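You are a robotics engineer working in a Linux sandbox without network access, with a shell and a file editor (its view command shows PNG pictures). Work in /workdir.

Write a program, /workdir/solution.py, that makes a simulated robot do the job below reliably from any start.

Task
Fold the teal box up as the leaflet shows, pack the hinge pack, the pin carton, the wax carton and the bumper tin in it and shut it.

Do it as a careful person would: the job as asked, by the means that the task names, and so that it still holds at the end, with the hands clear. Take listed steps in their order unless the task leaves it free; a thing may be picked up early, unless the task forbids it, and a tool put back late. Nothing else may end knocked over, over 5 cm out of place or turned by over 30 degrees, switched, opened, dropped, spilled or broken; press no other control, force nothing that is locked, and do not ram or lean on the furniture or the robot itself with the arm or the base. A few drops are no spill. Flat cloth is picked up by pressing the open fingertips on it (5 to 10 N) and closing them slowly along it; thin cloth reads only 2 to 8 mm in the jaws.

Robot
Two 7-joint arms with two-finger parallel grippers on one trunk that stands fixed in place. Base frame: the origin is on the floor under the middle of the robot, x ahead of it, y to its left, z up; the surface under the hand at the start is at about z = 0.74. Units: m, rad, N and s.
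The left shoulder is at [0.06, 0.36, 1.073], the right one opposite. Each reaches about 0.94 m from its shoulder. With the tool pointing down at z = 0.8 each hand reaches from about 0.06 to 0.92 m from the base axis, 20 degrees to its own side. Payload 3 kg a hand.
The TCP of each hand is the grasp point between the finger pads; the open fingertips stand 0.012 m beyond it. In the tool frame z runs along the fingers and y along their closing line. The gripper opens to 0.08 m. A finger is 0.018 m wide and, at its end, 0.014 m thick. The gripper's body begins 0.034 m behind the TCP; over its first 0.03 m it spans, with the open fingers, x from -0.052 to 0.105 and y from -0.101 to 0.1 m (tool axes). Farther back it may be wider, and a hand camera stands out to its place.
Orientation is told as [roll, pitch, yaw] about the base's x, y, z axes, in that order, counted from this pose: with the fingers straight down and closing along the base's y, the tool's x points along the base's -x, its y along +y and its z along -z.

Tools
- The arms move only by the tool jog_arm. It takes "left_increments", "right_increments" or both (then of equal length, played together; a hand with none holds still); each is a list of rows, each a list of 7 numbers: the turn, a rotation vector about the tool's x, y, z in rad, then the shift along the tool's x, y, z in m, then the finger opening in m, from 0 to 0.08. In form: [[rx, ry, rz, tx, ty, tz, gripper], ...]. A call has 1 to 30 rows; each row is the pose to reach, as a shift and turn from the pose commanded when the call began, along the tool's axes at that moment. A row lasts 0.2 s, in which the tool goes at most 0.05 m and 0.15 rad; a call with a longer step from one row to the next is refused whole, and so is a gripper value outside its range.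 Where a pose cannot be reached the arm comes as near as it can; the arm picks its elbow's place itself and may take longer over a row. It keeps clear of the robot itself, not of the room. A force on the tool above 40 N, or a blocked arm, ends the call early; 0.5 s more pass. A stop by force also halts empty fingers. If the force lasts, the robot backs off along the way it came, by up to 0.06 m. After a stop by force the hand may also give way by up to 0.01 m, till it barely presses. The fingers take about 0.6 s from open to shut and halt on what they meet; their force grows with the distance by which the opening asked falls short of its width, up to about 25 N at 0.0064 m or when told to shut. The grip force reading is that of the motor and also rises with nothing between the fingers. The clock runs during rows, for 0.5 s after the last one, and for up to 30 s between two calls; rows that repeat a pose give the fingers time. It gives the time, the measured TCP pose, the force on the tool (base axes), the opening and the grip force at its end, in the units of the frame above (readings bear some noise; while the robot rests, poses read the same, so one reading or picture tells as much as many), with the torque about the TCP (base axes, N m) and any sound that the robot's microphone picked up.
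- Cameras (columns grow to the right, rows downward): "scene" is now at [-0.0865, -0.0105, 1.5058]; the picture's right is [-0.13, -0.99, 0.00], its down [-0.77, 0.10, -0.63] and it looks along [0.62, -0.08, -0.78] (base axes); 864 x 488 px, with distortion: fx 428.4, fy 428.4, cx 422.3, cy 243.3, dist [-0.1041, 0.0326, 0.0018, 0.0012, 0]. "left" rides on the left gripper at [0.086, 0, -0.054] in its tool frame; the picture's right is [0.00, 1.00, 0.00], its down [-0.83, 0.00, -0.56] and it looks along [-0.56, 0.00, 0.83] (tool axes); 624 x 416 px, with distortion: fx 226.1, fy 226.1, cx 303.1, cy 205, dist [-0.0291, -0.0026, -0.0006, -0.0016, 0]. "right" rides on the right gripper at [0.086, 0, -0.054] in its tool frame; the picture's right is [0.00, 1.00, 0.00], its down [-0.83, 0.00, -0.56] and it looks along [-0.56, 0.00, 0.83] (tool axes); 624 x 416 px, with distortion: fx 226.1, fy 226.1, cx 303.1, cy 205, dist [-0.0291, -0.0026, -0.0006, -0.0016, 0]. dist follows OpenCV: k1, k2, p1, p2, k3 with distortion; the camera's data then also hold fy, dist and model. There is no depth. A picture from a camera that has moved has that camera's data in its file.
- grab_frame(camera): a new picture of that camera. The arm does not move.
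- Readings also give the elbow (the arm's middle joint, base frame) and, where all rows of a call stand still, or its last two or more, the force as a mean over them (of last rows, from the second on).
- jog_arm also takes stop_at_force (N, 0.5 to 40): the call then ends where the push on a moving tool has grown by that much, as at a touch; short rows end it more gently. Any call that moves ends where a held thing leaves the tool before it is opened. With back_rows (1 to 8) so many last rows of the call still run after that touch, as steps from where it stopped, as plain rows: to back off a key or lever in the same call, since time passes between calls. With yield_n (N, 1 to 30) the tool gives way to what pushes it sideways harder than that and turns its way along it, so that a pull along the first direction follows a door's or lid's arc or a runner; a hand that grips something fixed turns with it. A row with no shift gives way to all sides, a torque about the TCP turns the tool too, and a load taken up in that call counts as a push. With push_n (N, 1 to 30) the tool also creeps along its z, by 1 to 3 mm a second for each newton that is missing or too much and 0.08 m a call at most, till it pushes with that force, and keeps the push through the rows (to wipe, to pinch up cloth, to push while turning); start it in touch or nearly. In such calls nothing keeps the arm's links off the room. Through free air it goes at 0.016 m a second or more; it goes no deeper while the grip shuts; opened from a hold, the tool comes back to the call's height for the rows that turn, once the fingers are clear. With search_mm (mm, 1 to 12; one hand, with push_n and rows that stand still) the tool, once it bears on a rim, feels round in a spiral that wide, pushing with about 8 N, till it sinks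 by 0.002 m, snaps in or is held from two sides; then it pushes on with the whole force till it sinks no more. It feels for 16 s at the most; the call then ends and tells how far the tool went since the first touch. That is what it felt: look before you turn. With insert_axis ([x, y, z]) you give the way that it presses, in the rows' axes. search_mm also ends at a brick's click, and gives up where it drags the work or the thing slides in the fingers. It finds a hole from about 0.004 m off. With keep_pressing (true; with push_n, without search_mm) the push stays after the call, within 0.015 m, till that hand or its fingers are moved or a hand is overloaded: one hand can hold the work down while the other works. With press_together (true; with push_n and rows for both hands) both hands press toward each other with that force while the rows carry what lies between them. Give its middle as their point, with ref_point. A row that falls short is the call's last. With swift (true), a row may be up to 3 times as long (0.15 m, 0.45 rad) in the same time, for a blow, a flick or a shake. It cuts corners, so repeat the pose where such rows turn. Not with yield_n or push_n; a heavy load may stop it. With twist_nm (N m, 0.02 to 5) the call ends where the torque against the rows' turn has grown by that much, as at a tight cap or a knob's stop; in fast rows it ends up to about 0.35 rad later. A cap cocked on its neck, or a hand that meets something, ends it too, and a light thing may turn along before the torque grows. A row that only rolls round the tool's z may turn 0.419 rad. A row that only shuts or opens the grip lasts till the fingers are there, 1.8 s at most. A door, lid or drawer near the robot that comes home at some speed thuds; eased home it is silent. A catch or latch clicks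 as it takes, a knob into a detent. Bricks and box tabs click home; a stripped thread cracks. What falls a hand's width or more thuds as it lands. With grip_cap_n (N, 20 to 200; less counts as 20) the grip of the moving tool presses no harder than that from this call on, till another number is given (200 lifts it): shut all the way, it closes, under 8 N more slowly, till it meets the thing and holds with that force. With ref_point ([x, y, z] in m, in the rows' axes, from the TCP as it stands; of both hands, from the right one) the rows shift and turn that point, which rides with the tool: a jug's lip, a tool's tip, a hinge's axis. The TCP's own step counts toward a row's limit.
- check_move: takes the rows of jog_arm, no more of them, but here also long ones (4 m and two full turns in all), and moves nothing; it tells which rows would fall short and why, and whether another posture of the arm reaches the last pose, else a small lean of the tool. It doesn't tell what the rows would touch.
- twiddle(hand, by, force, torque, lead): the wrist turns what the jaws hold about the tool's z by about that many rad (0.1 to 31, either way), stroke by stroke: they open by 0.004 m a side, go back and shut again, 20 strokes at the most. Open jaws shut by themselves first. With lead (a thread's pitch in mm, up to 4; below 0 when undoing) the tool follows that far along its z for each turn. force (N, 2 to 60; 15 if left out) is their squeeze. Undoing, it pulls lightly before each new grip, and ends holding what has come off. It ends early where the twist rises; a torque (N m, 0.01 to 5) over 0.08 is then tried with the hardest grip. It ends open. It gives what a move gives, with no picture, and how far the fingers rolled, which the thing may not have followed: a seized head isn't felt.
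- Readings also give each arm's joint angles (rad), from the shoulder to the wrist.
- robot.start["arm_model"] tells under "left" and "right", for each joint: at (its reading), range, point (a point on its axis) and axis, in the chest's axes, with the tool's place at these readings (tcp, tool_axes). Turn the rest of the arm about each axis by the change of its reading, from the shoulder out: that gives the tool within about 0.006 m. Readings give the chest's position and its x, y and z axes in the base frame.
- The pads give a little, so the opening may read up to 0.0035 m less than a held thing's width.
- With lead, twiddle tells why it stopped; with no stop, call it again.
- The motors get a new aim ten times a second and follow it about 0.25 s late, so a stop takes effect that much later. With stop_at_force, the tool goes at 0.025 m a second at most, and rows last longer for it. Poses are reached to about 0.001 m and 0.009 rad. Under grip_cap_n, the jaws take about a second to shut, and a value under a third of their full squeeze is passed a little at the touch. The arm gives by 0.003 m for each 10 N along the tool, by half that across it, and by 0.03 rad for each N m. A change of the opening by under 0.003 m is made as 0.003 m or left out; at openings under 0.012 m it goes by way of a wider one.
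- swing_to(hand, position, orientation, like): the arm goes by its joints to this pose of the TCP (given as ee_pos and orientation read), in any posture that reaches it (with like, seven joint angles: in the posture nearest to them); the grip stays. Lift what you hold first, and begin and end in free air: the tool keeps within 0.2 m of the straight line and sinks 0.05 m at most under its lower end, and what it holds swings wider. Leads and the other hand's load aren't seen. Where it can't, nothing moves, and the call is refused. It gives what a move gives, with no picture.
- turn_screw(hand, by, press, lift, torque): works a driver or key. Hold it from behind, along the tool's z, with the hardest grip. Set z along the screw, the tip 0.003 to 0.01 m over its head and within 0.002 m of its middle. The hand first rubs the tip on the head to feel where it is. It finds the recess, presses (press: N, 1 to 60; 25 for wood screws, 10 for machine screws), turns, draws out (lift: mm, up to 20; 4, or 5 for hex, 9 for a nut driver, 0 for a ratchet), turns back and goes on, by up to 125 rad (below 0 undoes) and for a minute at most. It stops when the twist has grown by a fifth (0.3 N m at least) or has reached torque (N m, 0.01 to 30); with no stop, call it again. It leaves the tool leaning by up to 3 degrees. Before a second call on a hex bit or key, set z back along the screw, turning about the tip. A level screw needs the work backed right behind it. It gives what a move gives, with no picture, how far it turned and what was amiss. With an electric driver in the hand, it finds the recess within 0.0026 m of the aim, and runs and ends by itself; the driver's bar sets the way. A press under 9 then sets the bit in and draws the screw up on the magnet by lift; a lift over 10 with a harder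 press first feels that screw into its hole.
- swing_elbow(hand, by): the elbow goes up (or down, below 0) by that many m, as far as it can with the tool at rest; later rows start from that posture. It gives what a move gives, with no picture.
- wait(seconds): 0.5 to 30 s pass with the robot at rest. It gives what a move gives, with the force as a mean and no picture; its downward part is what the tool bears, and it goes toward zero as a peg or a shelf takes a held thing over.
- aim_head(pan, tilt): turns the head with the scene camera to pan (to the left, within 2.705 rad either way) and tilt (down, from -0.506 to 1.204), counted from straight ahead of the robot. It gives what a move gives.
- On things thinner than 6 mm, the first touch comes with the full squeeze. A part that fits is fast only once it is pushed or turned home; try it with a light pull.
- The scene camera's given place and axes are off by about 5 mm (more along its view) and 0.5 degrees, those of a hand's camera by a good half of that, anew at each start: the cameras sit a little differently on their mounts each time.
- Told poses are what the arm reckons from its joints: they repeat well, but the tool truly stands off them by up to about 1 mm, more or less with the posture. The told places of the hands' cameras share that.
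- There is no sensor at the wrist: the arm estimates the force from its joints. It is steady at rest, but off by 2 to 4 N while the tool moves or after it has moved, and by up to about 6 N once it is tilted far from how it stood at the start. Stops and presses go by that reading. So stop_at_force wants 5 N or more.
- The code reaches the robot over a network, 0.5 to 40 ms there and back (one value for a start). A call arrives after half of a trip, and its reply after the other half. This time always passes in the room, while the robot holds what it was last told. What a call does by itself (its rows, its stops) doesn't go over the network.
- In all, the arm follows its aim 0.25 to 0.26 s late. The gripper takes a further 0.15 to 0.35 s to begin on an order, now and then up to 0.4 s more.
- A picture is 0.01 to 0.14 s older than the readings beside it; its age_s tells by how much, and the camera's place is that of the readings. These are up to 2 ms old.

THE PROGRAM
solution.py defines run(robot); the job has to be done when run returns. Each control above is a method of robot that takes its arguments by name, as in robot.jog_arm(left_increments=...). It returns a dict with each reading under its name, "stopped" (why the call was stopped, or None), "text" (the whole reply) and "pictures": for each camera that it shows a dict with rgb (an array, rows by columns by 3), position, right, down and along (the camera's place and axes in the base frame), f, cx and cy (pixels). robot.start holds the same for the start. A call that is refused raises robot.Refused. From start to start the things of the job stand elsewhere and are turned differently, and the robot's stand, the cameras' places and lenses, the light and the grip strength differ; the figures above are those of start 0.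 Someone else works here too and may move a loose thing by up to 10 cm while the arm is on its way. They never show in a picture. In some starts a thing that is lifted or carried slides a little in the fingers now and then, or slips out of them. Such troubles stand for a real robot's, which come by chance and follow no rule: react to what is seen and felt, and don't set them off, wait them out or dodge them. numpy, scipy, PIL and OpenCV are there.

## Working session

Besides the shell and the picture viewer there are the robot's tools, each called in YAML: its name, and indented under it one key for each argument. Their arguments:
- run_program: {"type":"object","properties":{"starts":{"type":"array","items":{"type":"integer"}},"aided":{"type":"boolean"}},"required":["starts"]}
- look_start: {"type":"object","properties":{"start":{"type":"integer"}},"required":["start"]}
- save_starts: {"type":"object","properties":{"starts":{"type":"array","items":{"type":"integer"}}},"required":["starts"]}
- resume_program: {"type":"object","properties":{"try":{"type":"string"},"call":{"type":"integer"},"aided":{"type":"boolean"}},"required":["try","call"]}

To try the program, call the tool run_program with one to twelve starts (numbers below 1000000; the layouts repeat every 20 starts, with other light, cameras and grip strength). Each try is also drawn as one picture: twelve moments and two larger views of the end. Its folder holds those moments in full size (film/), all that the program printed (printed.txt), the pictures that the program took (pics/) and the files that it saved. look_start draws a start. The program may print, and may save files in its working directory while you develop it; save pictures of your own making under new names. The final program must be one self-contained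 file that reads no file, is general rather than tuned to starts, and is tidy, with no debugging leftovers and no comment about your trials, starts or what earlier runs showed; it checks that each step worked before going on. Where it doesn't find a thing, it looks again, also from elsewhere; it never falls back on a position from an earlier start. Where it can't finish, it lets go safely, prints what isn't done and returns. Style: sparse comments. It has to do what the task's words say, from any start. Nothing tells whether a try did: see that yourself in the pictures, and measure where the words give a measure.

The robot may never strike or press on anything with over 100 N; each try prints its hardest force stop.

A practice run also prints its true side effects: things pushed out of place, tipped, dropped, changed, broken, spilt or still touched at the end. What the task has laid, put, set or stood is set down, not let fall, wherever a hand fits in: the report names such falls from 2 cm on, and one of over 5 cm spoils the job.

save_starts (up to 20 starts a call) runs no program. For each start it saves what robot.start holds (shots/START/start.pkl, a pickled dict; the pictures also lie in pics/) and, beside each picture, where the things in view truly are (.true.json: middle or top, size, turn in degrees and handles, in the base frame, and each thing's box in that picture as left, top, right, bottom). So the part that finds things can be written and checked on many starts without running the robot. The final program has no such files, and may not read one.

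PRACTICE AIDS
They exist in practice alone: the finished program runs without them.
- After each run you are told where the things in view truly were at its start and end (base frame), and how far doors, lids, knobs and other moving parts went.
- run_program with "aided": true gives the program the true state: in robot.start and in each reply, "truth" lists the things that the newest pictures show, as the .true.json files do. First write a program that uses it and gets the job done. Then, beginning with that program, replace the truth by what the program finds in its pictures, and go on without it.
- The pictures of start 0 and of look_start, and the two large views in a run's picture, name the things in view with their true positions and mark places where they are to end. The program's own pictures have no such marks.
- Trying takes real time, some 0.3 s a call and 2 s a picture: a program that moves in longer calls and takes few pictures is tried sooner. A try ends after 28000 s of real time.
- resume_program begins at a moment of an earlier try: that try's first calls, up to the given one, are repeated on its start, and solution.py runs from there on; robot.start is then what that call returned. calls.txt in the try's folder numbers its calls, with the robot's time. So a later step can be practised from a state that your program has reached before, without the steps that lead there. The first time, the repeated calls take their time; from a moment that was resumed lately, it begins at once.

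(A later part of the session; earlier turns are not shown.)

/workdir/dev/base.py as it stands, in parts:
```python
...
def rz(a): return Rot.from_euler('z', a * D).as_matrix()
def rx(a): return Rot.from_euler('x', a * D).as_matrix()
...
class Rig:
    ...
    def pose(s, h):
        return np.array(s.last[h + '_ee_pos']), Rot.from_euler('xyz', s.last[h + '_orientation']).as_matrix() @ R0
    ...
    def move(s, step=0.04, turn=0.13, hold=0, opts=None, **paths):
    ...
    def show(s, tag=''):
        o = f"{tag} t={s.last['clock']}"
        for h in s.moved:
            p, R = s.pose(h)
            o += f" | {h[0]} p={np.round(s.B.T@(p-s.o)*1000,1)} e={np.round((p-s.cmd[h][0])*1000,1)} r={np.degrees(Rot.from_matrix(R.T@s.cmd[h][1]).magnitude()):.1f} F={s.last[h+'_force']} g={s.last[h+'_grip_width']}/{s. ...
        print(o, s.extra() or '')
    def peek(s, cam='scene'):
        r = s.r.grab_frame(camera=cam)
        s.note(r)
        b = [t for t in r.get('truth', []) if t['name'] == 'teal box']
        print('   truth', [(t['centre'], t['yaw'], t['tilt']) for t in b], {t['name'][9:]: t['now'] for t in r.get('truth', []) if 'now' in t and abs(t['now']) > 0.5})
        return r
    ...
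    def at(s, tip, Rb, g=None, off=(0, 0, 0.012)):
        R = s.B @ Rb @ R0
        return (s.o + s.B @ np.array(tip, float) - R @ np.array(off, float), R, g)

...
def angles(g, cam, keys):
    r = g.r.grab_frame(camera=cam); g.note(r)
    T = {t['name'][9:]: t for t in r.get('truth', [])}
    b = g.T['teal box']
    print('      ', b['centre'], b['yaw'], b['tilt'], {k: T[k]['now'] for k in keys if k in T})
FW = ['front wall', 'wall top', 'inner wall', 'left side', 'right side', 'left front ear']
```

```bash
cd /workdir; ls; cat dev/base.py; cat dev/fold.py
```

```text
dev
pics
runs
shots
solution.py
start0
import numpy as np
import cv2
from scipy.spatial.transform import Rotation as Rot

R0 = np.diag([-1.0, 1.0, -1.0])
D = np.pi / 180
def rz(a): return Rot.from_euler('z', a * D).as_matrix()
def rx(a): return Rot.from_euler('x', a * D).as_matrix()
def ry(a): return Rot.from_euler('y', a * D).as_matrix()
np.set_printoptions(precision=4, suppress=True, linewidth=200)

class Rig:
    def __init__(s, robot):
        s.r = robot
        s.last = robot.start
        s.cmd = {h: s.pose(h) for h in ('left', 'right')}
        s.grip = {h: robot.start[h + '_grip_width'] for h in ('left', 'right')}
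        s.T = {}
        s.note(robot.start)
    def note(s, r):
        for t in r.get('truth', []) or []:
            s.T[t['name']] = t
    def pose(s, h):
        return np.array(s.last[h + '_ee_pos']), Rot.from_euler('xyz', s.last[h + '_orientation']).as_matrix() @ R0
    def force(s, h):
        return np.array(s.last[h + '_force'])
    def move(s, step=0.04, turn=0.13, hold=0, opts=None, **paths):
        n = max(len(v) for v in paths.values()); s.moved = list(paths)
        cur = {h: (*s.cmd[h], s.grip[h]) for h in paths}
        seq = {h: [] for h in paths}
        for i in range(n):
            tg = {}
            k = 1
            for h, v in paths.items():
                p, R, g = v[min(i, len(v) - 1)]
                p = cur[h][0] if p is None else np.array(p, float)
                R = cur[h][1] if R is None else R
                g = cur[h][2] if g is None else g
                tg[h] = (p, R, g)
                k = max(k, int(np.ceil(np.linalg.norm(p - cur[h][0]) / step - 1e-6)), int(np.ceil(Rot.from_matrix(cur[h][1].T @ R).magnitude() / turn - 1e-6)))
            for h in paths:
                w = Rot.from_matrix(cur[h][1].T @ tg[h][1]).as_rotvec()
                for j in range(1, k + 1):
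                    t = j / k
                    seq[h].append((cur[h][0] + t * (tg[h][0] - cur[h][0]), cur[h][1] @ Rot.from_rotvec(t * w).as_matrix(), tg[h][2]))
                cur[h] = tg[h]
        for h in paths:
            seq[h] += [seq[h][-1]] * hold
        N = len(next(iter(seq.values())))
        for a in range(0, N, 30):
            kw = dict(opts or {})
            for h in paths:
                p0, Rc = s.cmd[h]
                kw[h + '_increments'] = [[*map(float, Rot.from_matrix(Rc.T @ R).as_rotvec()), *map(float, Rc.T @ (p - p0)), float(np.clip(g, 0, 0.08))] for p, R, g in seq[h][a:a + 30]]
            s.last = s.r.jog_arm(**kw)
            short = False
            for h in paths:
                p, R, g = seq[h][a:a + 30][-1]
                s.cmd[h] = (p, R); s.grip[h] = g
                q, Q = s.pose(h)
                if not s.last['stopped'] and 'push_n' not in kw and ('out of reach' in s.last['text'] or np.linalg.norm(q - p) > 0.014 or Rot.from_matrix(Q.T @ R).magnitude() > 0.06):
                    print('SHORT', h, q - p, Rot.from_matrix(Q.T @ R).magnitude(), s.extra()); short = True
            if s.last['stopped'] or short or 'push_n' in kw:
                if s.last['stopped']: print('STOPPED', s.last['stopped'][:160])
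                for h in paths: s.cmd[h] = s.pose(h)
                return False
        return True
    def probe(s, **paths):
        kw = {}
        for h, v in paths.items():
            p0, Rc = s.cmd[h]
            kw[h + '_increments'] = [[*map(float, Rot.from_matrix(Rc.T @ R).as_rotvec()), *map(float, Rc.T @ (p - p0)), float(g)] for p, R, g in v]
        return s.r.check_move(**kw)
    def extra(s):
        return [l for l in s.last['text'].split('\n') if not l.startswith(('stopped', 'stops so far', 'clock', 'left_', 'right_', 'chest', 'head', 'left joints', 'right joints'))]
    def show(s, tag=''):
        o = f"{tag} t={s.last['clock']}"
        for h in s.moved:
            p, R = s.pose(h)
            o += f" | {h[0]} p={np.round(s.B.T@(p-s.o)*1000,1)} e={np.round((p-s.cmd[h][0])*1000,1)} r={np.degrees(Rot.from_matrix(R.T@s.cmd[h][1]).magnitude()):.1f} F={s.last[h+'_force']} g={s.last[h+'_grip_width']}/{s.last[h+'_finger_force']}"
        print(o, s.extra() or '')
    def peek(s, cam='scene'):
        r = s.r.grab_frame(camera=cam)
        s.note(r)
        b = [t for t in r.get('truth', []) if t['name'] == 'teal box']
        print('   truth', [(t['centre'], t['yaw'], t['tilt']) for t in b], {t['name'][9:]: t['now'] for t in r.get('truth', []) if 'now' in t and abs(t['now']) > 0.5})
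        return r
    def frame(s):
        b = s.T['teal box']
        s.B = rz(b['yaw']); s.o = np.array([b['centre'][0], b['centre'][1], 0.74])
    def at(s, tip, Rb, g=None, off=(0, 0, 0.012)):
        R = s.B @ Rb @ R0
        return (s.o + s.B @ np.array(tip, float) - R @ np.array(off, float), R, g)

import builtins
_log = open('log.txt', 'w')
def print(*a, **k):
    builtins.print(*a, **k, file=_log, flush=True)
def angles(g, cam, keys):
    r = g.r.grab_frame(camera=cam); g.note(r)
    T = {t['name'][9:]: t for t in r.get('truth', [])}
    b = g.T['teal box']
    print('      ', b['centre'], b['yaw'], b['tilt'], {k: T[k]['now'] for k in keys if k in T})
FW = ['front wall', 'wall top', 'inner wall', 'left side', 'right side', 'left front ear']

L = rz(-90); Q = rz(90); I = np.eye(3); H = rx(90)
def locate(g, cam='scene'):
    r = g.peek(cam); g.frame()
    T = {t['name']: t for t in r['truth']}
    return T

def drag(g):
    at = g.at
    g.move(right=[((0.45, -0.55, 0.95), rx(60) @ R0, 0.08)])
    for k in range(4):
        goal = np.array([0.475, -0.205, 0.74])
        if k and abs(g.o[1] - goal[1]) < 0.008: break
        goal[1] += 0.5 * (goal[1] - g.o[1])
        g.move(left=[at((0, 0.2, 0.1), L, 0.08), at((0, 0.2, 0.012), L)])
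        g.move(left=[at((0, 0.2, 0.0015), L)], step=0.003)
        g.o = goal; g.B = rz(0)
        g.move(left=[at((0, 0.2, 0.0015), L)], step=0.01, turn=0.04)
        g.move(left=[at((0, 0.2, 0.05), L), at((0, 0.25, 0.25), L)])
        locate(g)

def tilted(g, s, pivot, rho, tip, Rb, grip=None, dz=0):
    Rr = ry(-s * rho); c = np.array([-s * pivot, 0, 0])
    return g.at(c + Rr @ (np.array(tip, float) - c) + [0, 0, dz], Rr @ Rb, grip)

def side(g, s, pivot, hinge=0.0965, v=0.04, r0=0.02, handle='inner', top=100, hold=0):
    at = g.at
    if handle == 'inner':
        tip = np.array([0, -0.15, 0.0015]); Rh = rx(11) @ H; back = np.array([0, -0.08, 0])
        g.move(right=[at(tip + back + [0, 0, 0.1], H, 0.05), at(tip + back, H), at(tip, H)])
        g.move(right=[(None, None, 0)], hold=3)
        g.move(right=[at(tip + [0, 0, 0.03], Rh)], step=0.02)
    else:
        tip = np.array([0, -0.083, 0.022]); Rh = rx(4); back = np.array([0, 0, 0.07])
        g.move(right=[at(tip + back + [0, 0, 0.05], I, 0.05), at(tip, I)])
        g.move(right=[(None, None, 0)], hold=3)
        g.move(right=[at(tip + [0, 0, 0.015], Rh)], step=0.02)
    g.move(right=[tilted(g, s, pivot, a, tip, Rh, dz=0.02) for a in (15, 30, 45)], step=0.02); g.show('rolled')
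    def P(th, rho=0, gr=None, r=r0, dz=0):
        k = pivot + hinge
        return at((s * (-pivot + k * np.cos(rho * D) + r * np.cos(th * D)), v, dz + k * np.sin(rho * D) + 0.0015 + r * np.sin(th * D)), ry(s * (90 - th)) @ L, gr)
    g.move(left=[P(60, 45, 0.08, 0.11, dz=0.02)]); g.peek('left')
    g.move(left=[P(60, 45, dz=0.02)], step=0.02)
    g.move(left=[(None, None, 0)], hold=3); g.show('clamp'); g.peek()
    g.move(right=[(None, None, 0.07)], hold=3)
    g.move(right=[tilted(g, s, pivot, 45, tip + back, Rh, dz=0.02)])
    g.move(left=[P(60, 45)] + [P(75 - a / 3, a) for a in np.arange(40, -1, -5)], step=0.015); g.show('down')
    g.move(left=[P(a) for a in np.linspace(75, top, 6)], hold=1); g.show('rolled'); g.peek()
    if hold: g.r.wait(seconds=hold)
    g.move(left=[P(a) for a in np.linspace(top, 72, 5)] + [P(72, gr=0.08)], hold=4)
    g.move(left=[P(72, r=0.1), at((0, 0.25, 0.25), L)])
    locate(g)

def press(g, v, depth=0.004, u=0):
    at = g.at
    g.move(left=[at((u, v, 0.1), L, 0.08), at((u, v, 0.012), L)])
    g.move(left=[at((u, v, -depth), L)], step=0.003); g.show('press')

def unpress(g):
    p, R = g.cmd['left']
    g.move(left=[(p + [0, 0, 0.012], None, None)], step=0.004)
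    g.move(left=[(p + [0, 0, 0.1], None, None)])

def crease_side(g, s, v=0.03, hinge=0.0965, r=0.034, z0=0.015, hand='right', R=Q):
    at = g.at
    def F(u, z): return at((s * (u + 0.014), v, z), R, 0)
    def A(th): return F(hinge + r * np.cos(th * D) + 0.0015 * np.sin(th * D), 0.0015 + r * np.sin(th * D) - 0.0015 * np.cos(th * D))
    mv = lambda pts, **k: g.move(**{hand: pts}, **k)
    mv([F(hinge + 0.05, 0.1), F(hinge + 0.05, z0)])
    mv([F(hinge + 0.03, z0), F(hinge + 0.005, r - 0.002)] + [A(a) for a in (95, 110, 125)], step=0.015)
    mv([A(a) for a in (135, 143)], step=0.005); g.show('creased')
    g.r.wait(seconds=8); g.peek()
    mv([A(a) for a in (125, 110, 95)] + [F(hinge + 0.03, r), F(hinge + 0.03, 0.1)], step=0.015)
    g.cmd[hand] = g.pose(hand)

def ear(g, s, e, top=140, r=0.036):
    at = g.at
    def A(a, z=0.014, gap=0):
        d = np.array([-s * np.sin(a * D), e * np.cos(a * D)]); n = np.array([s * np.cos(a * D), e * np.sin(a * D)])
        k = np.clip(n / 0.3, -1, 1) * [0.009, 0.014]
        c = np.array([s * 0.098, e * 0.0833]) + r * d + n * (0.0015 + gap) + k
        return at((c[0], c[1], z), I, 0)
    g.move(right=[A(0, 0.08, 0.018), A(0, gap=0.018)])
    g.move(right=[A(a) for a in np.linspace(0, 60, 7)], step=0.015, hold=1); g.show('ear60'); g.peek()
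    g.move(right=[A(a) for a in np.linspace(70, top, 8)], step=0.015, hold=1); g.show('ear')
    g.r.wait(seconds=8); g.peek()
    g.move(right=[A(a) for a in np.linspace(top, 65, 5)] + [A(65, 0.08)], step=0.02)

def air(g, s, hinge, v, anchor, tip, Rh, top=120, r=0.02, sag=0.0, hold=8):
    hp = np.array([s * hinge, v, 0.0015 - sag])
    def R_(rho, gr=None):
        Rr = ry(-s * rho)
        return g.at(anchor + Rr @ (tip - hp), Rr @ Rh, gr)
    def L_(rho, th, gr=None, r=r):
        a = rho + th
        return g.at(anchor + r * np.array([s * np.cos(a * D), 0, np.sin(a * D)]), ry(s * (90 - a)) @ L, gr)
    g.move(right=[R_(0), R_(55)], step=0.03); g.show('rolled')
    g.move(left=[L_(55, 5, 0.08, 0.09)]); g.peek('left')
    g.move(left=[L_(55, 5)], step=0.02)
    g.move(left=[(None, None, 0)], hold=3); g.show('clamp'); g.peek()
    T = np.linspace(0, 1, 12)[1:]
    g.move(left=[L_(55 - 45 * t, 5 + (top - 5) * t) for t in T], right=[R_(55 - 45 * t) for t in T]); g.show('folded')
    g.r.wait(seconds=hold); g.peek()
    g.move(left=[L_(10, a) for a in np.linspace(top, 0.6 * top, 6)] + [L_(10, 0.6 * top, 0.06)], hold=3)
    g.move(left=[L_(10, 0.6 * top, r=0.09)]); g.peek()

def session(g):
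    at = g.at
    tip = np.array([0, -0.15, 0.0015]); Rh = rx(11) @ H; back = np.array([0, -0.08, 0])
    g.move(right=[at(tip + back + [0, 0, 0.1], H, 0.05), at(tip + back, H), at(tip, H)])
    g.move(right=[(None, None, 0)], hold=3)
    g.move(right=[at(tip + [0, 0, 0.03], Rh), at(tip + [0, 0, 0.2], Rh)], step=0.02)
    air(g, -1, 0.0965, 0.04, np.array([-0.05, 0.08, 0.25]), tip, Rh, sag=0.008)
    air(g, 1, 0.0965, 0.04, np.array([0.02, 0.08, 0.25]), tip, Rh, sag=0.008)
    g.move(left=[at((0, 0.28, 0.3), L)])
    g.move(right=[at(tip + [0, 0, 0.15], Rh), at(tip + [0, 0, 0.03], Rh), at(tip, H)], step=0.02)
    g.move(right=[(None, None, 0.05)], hold=3)
    g.move(right=[at(tip + back, H), at(tip + back + [0, 0, 0.15], H)])
    locate(g)

def ear(g, s, e, top=135, r=0.04, z=0.024, hand='right', y0=90, hold=8):
    at = g.at
    def A(a, z=z, gr=None, du=0):
        d = np.array([-s * np.sin(a * D), e * np.cos(a * D)])
        c = np.array([s * (0.0965 + du), e * 0.0833]) + r * d
        return at((c[0], c[1], z), rz(y0 + s * e * a), gr)
    mv = lambda pts, **k: g.move(**{hand: pts}, **k)
    mv([A(0, 0.075, 0.04, 0.004), A(0, du=0.004)])
    mv([A(0), A(0, gr=0)], hold=2); g.show('clamp')
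    mv([A(a) for a in np.linspace(0, top, 20)], hold=1); g.show('ear')
    g.r.wait(seconds=hold); g.peek()
    mv([A(a) for a in np.linspace(top, 84, 8)] + [A(84, gr=0.02)], hold=2)
    mv([A(84, 0.075)])

def front(g, grab=0.0175):
    at = g.at
    def K(a, b, gr=None, t=grab):
        # a: wall angle, b: angle of the roll
        B = np.array([-0.0865 - 0.0525 * np.cos(a * D), 0.0015 + 0.0525 * np.sin(a * D)])
        p = B + (t + 0.0035) * np.array([-np.cos((a + b) * D), np.sin((a + b) * D)])
        return at((0, p[0], p[1]), rx(90 - a - b), gr)
    p, R, _ = K(0, 0, t=0.1)
    g.move(right=[(p + [0, 0, 0.1], R, 0.05), K(0, 0, t=0.1), K(0, 0)])
    g.move(right=[(None, None, 0)], hold=2); g.show('clamp')
    g.move(right=[K(22 * t, 103 * t) for t in np.linspace(0, 1, 20)], hold=1); g.show('roll'); g.peek()
    g.r.wait(seconds=6)
    g.move(right=[K(22 + 48 * t, 103 - 43 * t) for t in np.linspace(0, 1, 9)], hold=1); g.show('wall'); g.peek()
    g.move(right=[K(a, 60) for a in np.linspace(70, 42, 6)] + [K(42, 60, 0.03)], hold=2)
    g.move(right=[K(42, 60, t=0.07)]); g.peek()
    def F(v, z, lean, gap=0.04):
        return at((0, v, z), rx(lean), gap, off=(0, gap / 2, 0.012))
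    g.move(right=[F(-0.16, 0.12, 30), F(-0.15, 0.066, 30)])
    for w in [(-0.09, 0.066, 30), (-0.07, 0.063, 30), (-0.055, 0.057, 30), (-0.051, 0.038, 15), (-0.05, 0.02, 0)]:
        ok = g.move(right=[F(*w)], step=0.008, turn=0.06); g.show('fork'); g.peek()
        if not ok: return
    for gap in (0.03, 0.02, 0.013):
        g.move(right=[at((0, -0.089 + gap / 2, 0.02), I)]); g.move(right=[(None, None, gap)], hold=1); g.show('close')
    g.move(right=[at((0, -0.083, 0.02), I, 0)], hold=2); g.show('shut'); g.peek()
    g.move(right=[(None, None, 0.04)], hold=2)
    g.move(right=[at((0, -0.083, 0.1), I)]); g.peek('right'); g.peek()

def hold_ears(g, v=0.092):
    at = g.at
    g.move(left=[at((0, v, 0.11), L, 0.08), at((0, v, 0.06), L)])
    for gap, z in ((0.08, 0.049), (0.074, 0.046), (0.068, 0.043), (0.064, 0.038)):
        g.move(left=[at((0, v, z), L, gap)], step=0.003, hold=1); g.show('ears'); g.peek('left')

def fork(g):
    at = g.at
    def F(v, z, lean, gap=0.04):
        return at((0, v, z), rx(lean), gap, off=(0, gap / 2, 0.012))
    for w in [(-0.09, 0.066, 30), (-0.07, 0.063, 30), (-0.057, 0.057, 30), (-0.054, 0.045, 20), (-0.052, 0.036, 10)]:
        ok = g.move(right=[F(*w)], step=0.008, turn=0.06); g.show('fork'); g.peek('right')
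        if not ok: return
    for gap, z in ((0.032, 0.03), (0.024, 0.025), (0.016, 0.02), (0.01, 0.015)):
        g.move(right=[at((0, -0.0885 + gap / 2, z), rx(0), gap)], step=0.003, hold=2); g.show('close'); g.peek('right')
    for z in (0.008, 0.003):
        g.move(right=[at((0, -0.083, z), I)], step=0.002); g.show('palm'); g.peek('right')
    g.move(right=[at((0, -0.083, 0.008), I, 0.03)], hold=2); g.show('open'); g.peek('right')

def hold_side(g, s=1, v=0.05, lean=20):
    at = g.at; R = rx(-lean) @ L
    g.move(left=[at((s * 0.1, v + 0.02, 0.09), R, 0.04), at((s * 0.1, v, 0.018), R), at((s * 0.0965, v, 0.018), R)])
    g.move(left=[(None, None, 0)], hold=3)
    g.move(left=[at((s * 0.0962, v, 0.014), R)], step=0.002); g.show('hold')

def front2(g, u=0.03, gap=0.04):
    at = g.at
    def O(a, b, lean, r=0.036):
        B = np.array([-0.0865 - 0.0491 * np.cos(a * D), 0.0015 + 0.0491 * np.sin(a * D)]); c = (a + b) * D
        p = B + r * np.array([-np.cos(c), np.sin(c)]) - 0.0015 * np.array([np.sin(c), np.cos(c)])
        return at((u, p[0], p[1]), rx(lean), gap, off=(0, gap / 2 + 0.014, 0.012))
    def F(v, z, lean, gap=gap):
        return at((u, v, z), rx(lean), gap, off=(0, gap / 2, 0.012))
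    p, R, _ = O(-8, 0, 90)
    g.move(right=[(p + [0, -0.06, 0.15], R, gap), (p + [0, -0.06, 0], R, gap), (p, R, gap)])
    g.move(right=[O(a, 0, np.interp(a, [20, 90], [90, 45])) for a in np.linspace(0, 90, 13)], step=0.015); g.show('wall'); angles(g, 'right', FW)
    for b in (25, 45, 60):
        g.move(right=[O(90, b, 45 - b / 4)], step=0.005); g.show('b%d' % b); angles(g, 'right', FW)
    for v, z in ((-0.06, 0.06), (-0.057, 0.056), (-0.056, 0.052), (-0.056, 0.048), (-0.056, 0.044)):
        g.move(right=[F(v - 0.008, z + 0.003, 30), F(v, z + 0.002, 30), F(v - 0.008, z + 0.001, 30), F(v, z, 30)], step=0.004); g.show('wiggle'); angles(g, 'right', FW)
```

```bash
cd /workdir; ls runs; diff <(cat dev/base.py dev/fold.py) solution.py; tail -30 runs/034*/log.txt
```

```text
002_start3
003_start0
004_start19
005_start19
006_start19
007_start19
008_start19
009_start19
010_start19
011_start19
012_start19
013_start19
014_start19
015_start19
016_start19
017_start19
018_start19
019_start19
020_start19
021_start19
022_start19
023_start19
024_start19
025_start19
026_start19
027_start19
028_start19
029_start19
030_start19
031_start19
032_start19
033_start19
034_start19
305a306,311
> 
> def run(robot):
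>     g = Rig(robot); g.moved = ['left']; locate(g); at = g.at
>     g.move(right=[at((0.03, -0.3, 0.15), H, 0.04)])
>     hold_side(g); angles(g, 'left', FW)
>     front2(g)
   truth [([0.475, -0.204, 0.742], 0.0, 0)] {'right front ear': 79.9, 'left front ear': 79.9, 'right side': 80.1, 'left side': 81.0}
hold t=251.7 | l p=[97.2 54.7 28.4] e=[1.  0.6 3.1] r=0.3 F=[1.1, -0.6, 6.4] g=0.0029/36.9 
       [0.475, -0.205, 0.741] 0.0 0 {'front wall': 0.0, 'inner wall': 0.0, 'left side': 80.8, 'right side': 89.8}
wall t=257.3 | r p=[  28.6 -120.2   71.5] e=[-1.4  0.3  0.5] r=0.4 F=[0.3, -3.3, -1.7] g=0.0396/0.1 
       [0.476, -0.204, 0.743] 0.0 1 {'front wall': 85.8, 'wall top': 6.1, 'inner wall': 5.2, 'right side': 90.0, 'left front ear': 88.5}
b25 t=258.5 | r p=[  29.2 -107.7   72.4] e=[-0.8 -1.   0.5] r=0.3 F=[-0.8, -5.8, -0.6] g=0.0394/0.1 
       [0.476, -0.204, 0.742] 0.0 0 {'front wall': 90.6, 'wall top': 12.9, 'inner wall': 10.1, 'right side': 89.9, 'left front ear': 92.0}
b45 t=259.6 | r p=[ 29.  -98.8  69.6] e=[-1.  -1.8  1.4] r=0.1 F=[-0.6, -7.5, 0.4] g=0.0393/0.2 
       [0.476, -0.203, 0.742] 0.0 0 {'front wall': 90.9, 'wall top': 28.0, 'inner wall': 12.7, 'left side': 78.3, 'right side': 89.8, 'left front ear': 94.8}
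b60 t=260.6 | r p=[ 29.  -92.8  65.3] e=[-1.  -1.3  2. ] r=0.3 F=[-0.5, -7.6, 2.7] g=0.0394/0.1 
       [0.476, -0.203, 0.741] 0.0 0 {'front wall': 91.0, 'wall top': 41.5, 'inner wall': 13.7, 'left side': 79.2, 'right side': 89.8, 'left front ear': 97.7}
wiggle t=263.2 | r p=[ 29.8 -85.8  62.3] e=[-0.2 -2.5  1.9] r=0.2 F=[-1.2, -7.7, 4.3] g=0.0394/0.0 
       [0.476, -0.202, 0.741] 0.0 0 {'front wall': 91.1, 'wall top': 55.2, 'inner wall': 11.3, 'left side': 81.6, 'right side': 89.5, 'left front ear': 100.5}
wiggle t=266.0 | r p=[ 29.5 -82.4  58.4] e=[-0.5 -2.1  2. ] r=0.1 F=[0.6, -7.0, 6.1] g=0.0396/0.0 
       [0.476, -0.202, 0.741] 0.0 0 {'front wall': 90.8, 'wall top': 67.9, 'inner wall': 10.3, 'left side': 84.4, 'right side': 89.6, 'left front ear': 102.2}
wiggle t=268.8 | r p=[ 30.  -80.4  54.2] e=[ 0.  -1.1  1.8] r=0.0 F=[-1.5, -5.1, 4.4] g=0.0398/0.2 
       [0.476, -0.203, 0.741] 0.0 0 {'front wall': 90.6, 'wall top': 78.4, 'inner wall': 9.1, 'left side': 87.1, 'right side': 89.7, 'left front ear': 102.8}
wiggle t=271.8 | r p=[ 29.9 -79.4  49.8] e=[-0.1 -0.1  1.4] r=0.0 F=[0.8, -4.4, 2.8] g=0.0399/0.4 
       [0.476, -0.203, 0.741] 0.0 0 {'front wall': 90.5, 'wall top': 88.1, 'inner wall': 8.1, 'left side': 89.3, 'right side': 89.7, 'left front ear': 95.7}
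wiggle t=274.8 | r p=[ 29.8 -79.7  46.3] e=[-0.2 -0.4  1.9] r=0.1 F=[0.8, -4.1, 3.9] g=0.0399/0.2 
       [0.476, -0.204, 0.741] 0.0 0 {'front wall': 90.6, 'wall top': 94.1, 'inner wall': 8.3, 'left side': 90.0, 'right side': 90.0, 'left front ear': 93.7}
```

```bash
cd /workdir; cat dev/base.py dev/fold.py > solution.py; cat >> solution.py <<'E'

def run(robot):
    g = Rig(robot); g.moved = ['right']; g.grip['left'] = 0; g.grip['right'] = 0.04
    g.B = rz(0); g.o = np.array([0.476, -0.204, 0.74]); at = g.at
    g.T['teal box'] = dict(centre=[0.476, -0.204, 0.741], yaw=0, tilt=0)
    u = 0.03
    def F(v, z, lean, gap=0.04):
        return at((u, v, z), rx(lean), gap, off=(0, gap / 2, 0.012))
    g.move(right=[F(-0.056, 0.042, 30)], step=0.004); g.show('a'); angles(g, 'right', FW)
    g.move(left=[(None, None, 0.04)], hold=2)
    p, R = g.cmd['left']
    g.move(left=[(p + [0, 0.02, 0.08], None, None), at((0.05, 0.3, 0.2), L)]); angles(g, 'right', FW)
    for w in [(-0.054, 0.038, 20), (-0.052, 0.033, 10), (-0.051, 0.028, 0)]:
        g.move(right=[F(*w)], step=0.004, turn=0.06); g.show('fork'); angles(g, 'right', FW)
    for gap, z in ((0.032, 0.025), (0.024, 0.022), (0.016, 0.018), (0.012, 0.015)):
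        g.move(right=[at((u, -0.0885 + gap / 2, z), rx(0), gap)], step=0.003, hold=2); g.show('close'); angles(g, 'right', FW)
    g.move(right=[at((u, -0.083, 0.015), I, 0)], hold=2); g.show('shut'); angles(g, 'right', FW)
    g.peek()
E
```

```text
(no output)
```

resume_program:
  try: "034_start19"
  call: 132
  aided: true

```text
start 19: the program ran to its end; ended at 292 s after 22 calls; force stops 0; side effects: spares front is still touched; spares inner is still touched; picture: runs/035_start19/film.png
truly, at the start (base frame, m): teal box middle [0.463, -0.129, 0.741], turned 2.0 degrees; hinge pack middle [0.762, -0.076, 0.75], turned -93.0 degrees; teal box inside top [0.463, -0.127, 0.743], turned 2.0 degrees; pin carton middle [0.67, 0.16, 0.75], turned -141.0 degrees; wax carton middle [0.761, 0.145, 0.749], turned -106.0 degrees; bumper tin middle [0.653, -0.069, 0.75], turned -151.0 degrees; leaflet middle [0.504, 0.347, 0.873], turned 2.0 degrees; teal box right lid wing middle [0.565, 0.096, 0.741], turned to 0.0 degrees (shut 90.0, open 0.0); teal box right front ear middle [0.588, -0.236, 0.741], turned to -0.0 degrees (shut 90.0, open 0.0); teal box lid flap middle [0.451, 0.19, 0.741], turned to 0.0 degrees (shut 90.0, open 0.0); teal box lid middle [0.455, 0.089, 0.741], turned to 0.0 degrees (shut 90.0, open 0.0); teal box inner wall middle [0.47, -0.295, 0.741], turned to -0.0 degrees (shut 90.0, open 0.0); teal box wall top middle [0.469, -0.268, 0.741], turned to -0.0 degrees (shut 90.0, open 0.0); teal box right back ear middle [0.58, -0.013, 0.741], turned to 0.0 degrees (shut 90.0, open 0.0); teal box front wall middle [0.467, -0.24, 0.741], turned to -0.0 degrees (shut 90.0, open 0.0); teal box right side middle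 [0.584, -0.124, 0.741], turned to 0.0 degrees (shut 90.0, open 0.0)
truly, at the end (base frame, m): teal box middle [0.476, -0.205, 0.741], turned 0.0 degrees; hinge pack middle [0.762, -0.076, 0.75], turned -93.0 degrees; teal box inside top [0.476, -0.203, 0.743], turned 0.0 degrees; pin carton middle [0.67, 0.16, 0.75], turned -141.0 degrees; wax carton middle [0.761, 0.145, 0.749], turned -106.0 degrees; bumper tin middle [0.653, -0.069, 0.75], turned -151.0 degrees; teal box inner wall middle [0.477, -0.277, 0.768], turned to 67.2 degrees (shut 90.0, open 0.0); teal box front wall middle [0.477, -0.292, 0.766], turned to 88.8 degrees (shut 90.0, open 0.0); teal box wall top middle [0.477, -0.289, 0.79], turned to 93.3 degrees (shut 90.0, open 0.0); teal box right front ear middle [0.544, -0.288, 0.766], turned to 89.5 degrees (shut 90.0, open 0.0); teal box left front ear middle [0.409, -0.288, 0.766], turned to 89.5 degrees (shut 90.0, open 0.0); teal box right side middle [0.573, -0.204, 0.766], turned to 89.6 degrees (shut 90.0, open 0.0); teal box left side middle [0.379, -0.205, 0.766], turned to 89.6 degrees (shut 90.0, open 0.0); teal box right back ear middle [0.545, -0.116, 0.766], turned to 79.3 degrees (shut 90.0, open 0.0); teal box left back ear middle [0.406, -0.117, 0.766], turned to 79.3 degrees (shut 90.0, open 0.0); teal box back wall middle [0.475, -0.093, 0.741], turned to 0.0 degrees (shut 90.0, open 0.0)
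truly, parts that move: teal box right lid wing turns from 90 (shut) to 0 (open) degrees: 0 at the start, 0 to 0.2 on the way, 0.2 at the end; teal box right front ear turns from 90 (shut) to 0 (open) degrees: -0 at the start, -0 to 101.9 on the way, 89.5 at the end; teal box lid flap turns from 90 (shut) to 0 (open) degrees: 0 at the start, 0 to 0 on the way, -0 at the end; teal box lid turns from 90 (shut) to 0 (open) degrees: 0 at the start, 0 to 0 on the way, -0 at the end; teal box inner wall turns from 90 (shut) to 0 (open) degrees: -0 at the start, -0 to 67.2 on the way, 67.2 at the end; teal box wall top turns from 90 (shut) to 0 (open) degrees: -0 at the start, -0.2 to 98.6 on the way, 93.3 at the end; teal box right back ear turns from 90 (shut) to 0 (open) degrees: 0 at the start, 0 to 79.5 on the way, 79.3 at the end; teal box front wall turns from 90 (shut) to 0 (open) degrees: -0 at the start, -0 to 91.1 on the way, 88.8 at the end
```

```bash
cd /workdir; cat runs/035*/log.txt; tail -3 runs/035*/calls.txt
```

```text
a t=275.8 | r p=[ 29.5 -78.5  42.6] e=[-0.5  0.8  0.2] r=0.1 F=[-0.3, -3.0, 7.0] g=0.04/1.3 
       [0.476, -0.204, 0.741] 0.0 0 {'front wall': 90.6, 'wall top': 96.0, 'inner wall': 12.9, 'left side': 90.3, 'right side': 90.3, 'left front ear': 93.6}
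       [0.476, -0.204, 0.741] 0.0 0 {'front wall': 90.5, 'wall top': 98.0, 'inner wall': 11.6, 'left side': 90.4, 'right side': 90.5, 'left front ear': 90.5}
fork t=281.9 | r p=[ 29.6 -75.6  42.3] e=[-0.4  1.3 -0.1] r=0.3 F=[-0.5, -1.5, 6.2] g=0.04/1.3 
       [0.476, -0.204, 0.741] 0.0 0 {'front wall': 90.5, 'wall top': 98.6, 'inner wall': 16.2, 'left side': 90.4, 'right side': 90.5, 'left front ear': 90.0}
fork t=283.1 | r p=[ 30.1 -72.5  41.1] e=[ 0.1  1.3 -0.2] r=0.3 F=[1.4, -1.2, 5.2] g=0.04/0.5 
       [0.476, -0.204, 0.741] 0.0 0 {'front wall': 90.5, 'wall top': 98.5, 'inner wall': 22.5, 'left side': 90.4, 'right side': 90.5, 'left front ear': 90.0}
fork t=284.2 | r p=[ 30.2 -69.1  40. ] e=[0.2 1.9 0. ] r=0.4 F=[0.5, -1.4, 4.5] g=0.0399/0.4 
       [0.476, -0.205, 0.741] 0.0 0 {'front wall': 90.5, 'wall top': 98.5, 'inner wall': 27.6, 'left side': 90.4, 'right side': 90.5, 'left front ear': 90.0}
close t=285.6 | r p=[ 30.1 -70.6  37.3] e=[0.1 1.9 0.3] r=0.5 F=[0.4, -0.6, 5.1] g=0.0329/3.3 
       [0.475, -0.203, 0.741] 0.0 0 {'front wall': 90.5, 'wall top': 98.4, 'inner wall': 37.5, 'left side': 90.4, 'right side': 90.5, 'left front ear': 90.0}
STOPPED stopped in row 4 (right hand): the held thing left the tool; the commanded pose is now the measured one
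close t=287.2 | r p=[ 30.4 -73.9  34.6] e=[0. 0. 0.] r=0.0 F=[0.1, -0.3, 0.7] g=0.0238/3.0 
       [0.476, -0.202, 0.742] 0.0 0 {'front wall': 90.4, 'wall top': 97.9, 'inner wall': 54.2, 'left side': 90.4, 'right side': 90.5, 'left front ear': 89.9}
close t=288.8 | r p=[ 30.9 -78.6  34.3] e=[0.9 1.9 4.3] r=0.7 F=[-3.1, 3.4, 11.7] g=0.02/22.9 
       [0.476, -0.204, 0.741] 0.0 0 {'front wall': 89.2, 'wall top': 96.6, 'inner wall': 61.9, 'left side': 90.2, 'right side': 90.2, 'left front ear': 89.6}
close t=290.2 | r p=[ 31.1 -79.6  34.4] e=[1.1 2.9 7.4] r=1.1 F=[-3.0, 6.0, 18.5] g=0.019/33.1 
       [0.476, -0.205, 0.741] 0.0 0 {'front wall': 88.8, 'wall top': 94.1, 'inner wall': 66.2, 'left side': 89.7, 'right side': 89.7, 'left front ear': 89.5}
shut t=291.4 | r p=[ 31.1 -79.7  34.5] e=[1.1 3.3 7.5] r=1.1 F=[-3.1, 5.9, 18.3] g=0.0189/33.0 
       [0.476, -0.205, 0.741] 0.0 0 {'front wall': 88.8, 'wall top': 93.4, 'inner wall': 67.2, 'left side': 89.6, 'right side': 89.6, 'left front ear': 89.5}
   truth [([0.476, -0.205, 0.741], 0.0, 0)] {'inner wall': 67.2, 'front wall': 88.8, 'wall top': 93.3, 'right front ear': 89.5, 'left front ear': 89.5, 'right side': 89.6, 'left side': 89.6, 'right back ear': 79.3, 'left back ear': 79.3}
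152 291.4 s jog_arm
153 291.4 s grab_frame
154 291.5 s grab_frame
```

```bash
cd /workdir; cat dev/base.py dev/fold.py > solution.py; cat >> solution.py <<'E'

def run(robot):
    g = Rig(robot); g.moved = ['right']; g.grip['left'] = 0.04; g.grip['right'] = 0.0
    g.B = rz(0); g.o = np.array([0.476, -0.204, 0.74]); at = g.at
    g.T['teal box'] = dict(centre=[0.476, -0.204, 0.741], yaw=0, tilt=0)
    u = 0.03
    g.move(right=[(None, None, 0.04)], hold=2); g.show('open'); angles(g, 'right', FW)
    g.move(right=[at((u, -0.0885 + 0.02, 0.012), I)], step=0.004); g.show('down'); angles(g, 'right', FW)
    for gap in (0.032, 0.026, 0.02, 0.014):
        g.move(right=[at((u, -0.0885 + gap / 2, 0.012), I, gap)], step=0.003, hold=2); g.show('close'); angles(g, 'right', FW)
        g.cmd['right'] = g.pose('right')
    g.move(right=[(None, None, 0)], hold=2); g.show('shut'); angles(g, 'right', FW)
    g.peek()
E
```

```text
(no output)
```

resume_program:
  try: "035_start19"
  call: 154
  aided: true

```text
start 19: the program ran to its end; ended at 302 s after 15 calls; force stops 0; side effects: spares front is still touched; spares inner is still touched; spares roll is still touched; picture: runs/036_start19/film.png
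truly, at the start (base frame, m): teal box middle [0.463, -0.129, 0.741], turned 2.0 degrees; hinge pack middle [0.762, -0.076, 0.75], turned -93.0 degrees; teal box inside top [0.463, -0.127, 0.743], turned 2.0 degrees; pin carton middle [0.67, 0.16, 0.75], turned -141.0 degrees; wax carton middle [0.761, 0.145, 0.749], turned -106.0 degrees; bumper tin middle [0.653, -0.069, 0.75], turned -151.0 degrees; leaflet middle [0.504, 0.347, 0.873], turned 2.0 degrees; teal box right lid wing middle [0.565, 0.096, 0.741], turned to 0.0 degrees (shut 90.0, open 0.0); teal box right front ear middle [0.588, -0.236, 0.741], turned to -0.0 degrees (shut 90.0, open 0.0); teal box lid flap middle [0.451, 0.19, 0.741], turned to 0.0 degrees (shut 90.0, open 0.0); teal box lid middle [0.455, 0.089, 0.741], turned to 0.0 degrees (shut 90.0, open 0.0); teal box inner wall middle [0.47, -0.295, 0.741], turned to -0.0 degrees (shut 90.0, open 0.0); teal box wall top middle [0.469, -0.268, 0.741], turned to -0.0 degrees (shut 90.0, open 0.0); teal box right back ear middle [0.58, -0.013, 0.741], turned to 0.0 degrees (shut 90.0, open 0.0); teal box front wall middle [0.467, -0.24, 0.741], turned to -0.0 degrees (shut 90.0, open 0.0); teal box right side middle [0.584, -0.124, 0.741], turned to 0.0 degrees (shut 90.0, open 0.0)
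truly, at the end (base frame, m): teal box middle [0.479, -0.208, 0.744], turned -1.0 degrees; hinge pack middle [0.762, -0.076, 0.75], turned -93.0 degrees; teal box inside top [0.479, -0.206, 0.746], turned -1.0 degrees; pin carton middle [0.67, 0.16, 0.75], turned -141.0 degrees; wax carton middle [0.761, 0.145, 0.749], turned -106.0 degrees; bumper tin middle [0.653, -0.069, 0.75], turned -151.0 degrees; teal box inner wall middle [0.478, -0.281, 0.773], turned to 76.6 degrees (shut 90.0, open 0.0); teal box front wall middle [0.478, -0.294, 0.772], turned to 88.6 degrees (shut 90.0, open 0.0); teal box wall top middle [0.478, -0.291, 0.796], turned to 87.0 degrees (shut 90.0, open 0.0); teal box right side middle [0.576, -0.208, 0.769], turned to 89.1 degrees (shut 90.0, open 0.0); teal box left side middle [0.382, -0.206, 0.769], turned to 89.2 degrees (shut 90.0, open 0.0); teal box right back ear middle [0.55, -0.12, 0.766], turned to 79.1 degrees (shut 90.0, open 0.0); teal box back wall middle [0.48, -0.097, 0.742], turned to 1.6 degrees (shut 90.0, open 0.0); teal box left back ear middle [0.41, -0.118, 0.766], turned to 79.2 degrees (shut 90.0, open 0.0); teal box lid flap middle [0.482, 0.111, 0.742], turned to 0.1 degrees (shut 90.0, open 0.0); teal box lid middle [0.481, 0.009, 0.742], turned to 0.2 degrees (shut 90.0, open 0.0)
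truly, parts that move: teal box right lid wing turns from 90 (shut) to 0 (open) degrees: 0 at the start, 0 to 0.2 on the way, 0.2 at the end; teal box right front ear turns from 90 (shut) to 0 (open) degrees: -0 at the start, -0 to -0 on the way, -0 at the end; teal box lid flap turns from 90 (shut) to 0 (open) degrees: 0 at the start, 0 to 0.1 on the way, 0.1 at the end; teal box lid turns from 90 (shut) to 0 (open) degrees: 0 at the start, -1.1 to 0.9 on the way, 0.2 at the end; teal box inner wall turns from 90 (shut) to 0 (open) degrees: -0 at the start, -0 to 76.6 on the way, 76.6 at the end; teal box wall top turns from 90 (shut) to 0 (open) degrees: -0 at the start, -0 to 98.6 on the way, 87 at the end; teal box right back ear turns from 90 (shut) to 0 (open) degrees: 0 at the start, 0 to 79.5 on the way, 79.1 at the end; teal box front wall turns from 90 (shut) to 0 (open) degrees: -0 at the start, -0 to 90.6 on the way, 88.6 at the end
```

```bash
cd /workdir; cat runs/036*/log.txt; tail -3 runs/036*/calls.txt; ls runs/036*/pics
```

```text
open t=294.0 | r p=[ 31.3 -79.5  35.7] e=[0.4 0.3 1.2] r=0.9 F=[0.2, 0.0, 1.7] g=0.04/0.5 
       [0.477, -0.206, 0.742] 0.0 0 {'front wall': 87.6, 'wall top': 83.7, 'inner wall': 57.9, 'left side': 88.7, 'right side': 88.7}
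down t=295.4 | r p=[ 29.4 -72.9  18.3] e=[-0.6 -4.4 -5.7] r=1.1 F=[0.6, -3.1, 5.7] g=0.0406/2.2 
       [0.477, -0.208, 0.741] 0.0 0 {'front wall': 87.6, 'wall top': 84.6, 'inner wall': 57.6, 'left side': 88.8, 'right side': 88.8}
close t=296.8 | r p=[ 29.6 -75.2  17.7] e=[-0.4 -2.7 -6.3] r=1.2 F=[-0.6, 1.6, 5.0] g=0.0315/3.7 
       [0.481, -0.204, 0.744] -2.0 2 {'front wall': 88.3, 'wall top': 89.2, 'inner wall': 64.9, 'left side': 89.1, 'right side': 89.1}
STOPPED stopped in row 4 (right hand): the held thing left the tool; the commanded pose is now the measured one
close t=297.9 | r p=[ 29.4 -76.8  21.6] e=[0. 0. 0.] r=0.0 F=[0.3, -0.8, -2.6] g=0.0239/27.7 
       [0.479, -0.204, 0.744] -1.0 1 {'front wall': 88.7, 'wall top': 89.8, 'inner wall': 72.4, 'left side': 89.2, 'right side': 89.2}
close t=299.3 | r p=[ 29.9 -78.5  24.5] e=[-0.1  0.   0.5] r=0.2 F=[0.3, -0.2, -1.8] g=0.0231/16.4 
       [0.48, -0.206, 0.745] -1.0 2 {'front wall': 88.7, 'wall top': 88.7, 'inner wall': 73.9, 'left side': 89.2, 'right side': 89.2}
close t=300.7 | r p=[ 30.  -81.2  23.4] e=[ 0.   0.3 -0.6] r=0.3 F=[0.2, 0.6, 0.0] g=0.0224/33.7 
       [0.479, -0.208, 0.744] -1.0 2 {'front wall': 88.6, 'wall top': 87.6, 'inner wall': 75.7, 'left side': 89.2, 'right side': 89.2}
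shut t=301.9 | r p=[ 30.  -81.3  23.3] e=[ 0.  -0.1 -0.1] r=0.1 F=[0.3, 0.5, 0.1] g=0.0221/33.0 
       [0.479, -0.208, 0.744] -1.0 2 {'front wall': 88.6, 'wall top': 87.1, 'inner wall': 76.5, 'left side': 89.2, 'right side': 89.1}
   truth [([0.479, -0.208, 0.744], -1.0, 2)] {'inner wall': 76.6, 'front wall': 88.6, 'wall top': 87.0, 'right side': 89.1, 'left side': 89.2, 'right back ear': 79.1, 'back wall': 1.6, 'left back ear': 79.2}
167 301.9 s jog_arm
168 301.9 s grab_frame
169 301.9 s grab_frame
189_scene.json
189_scene.png
191_right.json
191_right.png
193_right.json
193_right.png
195_right.json
195_right.png
197_right.json
197_right.png
199_right.json
199_right.png
201_right.json
201_right.png
203_right.json
203_right.png
204_scene.json
204_scene.png
```

```bash
cd /workdir; python3 -c "
import cv2
a=cv2.imread('runs/036_start19/pics/203_right.png'); b=cv2.imread('runs/036_start19/pics/191_right.png')
import numpy as np
cv2.imwrite('/tmp/s.png', np.vstack([cv2.resize(x[60:360,130:500],None,fx=2.4,fy=2.4,interpolation=cv2.INTER_CUBIC) for x in (a,b)]))"
```

```text
(no output)
```

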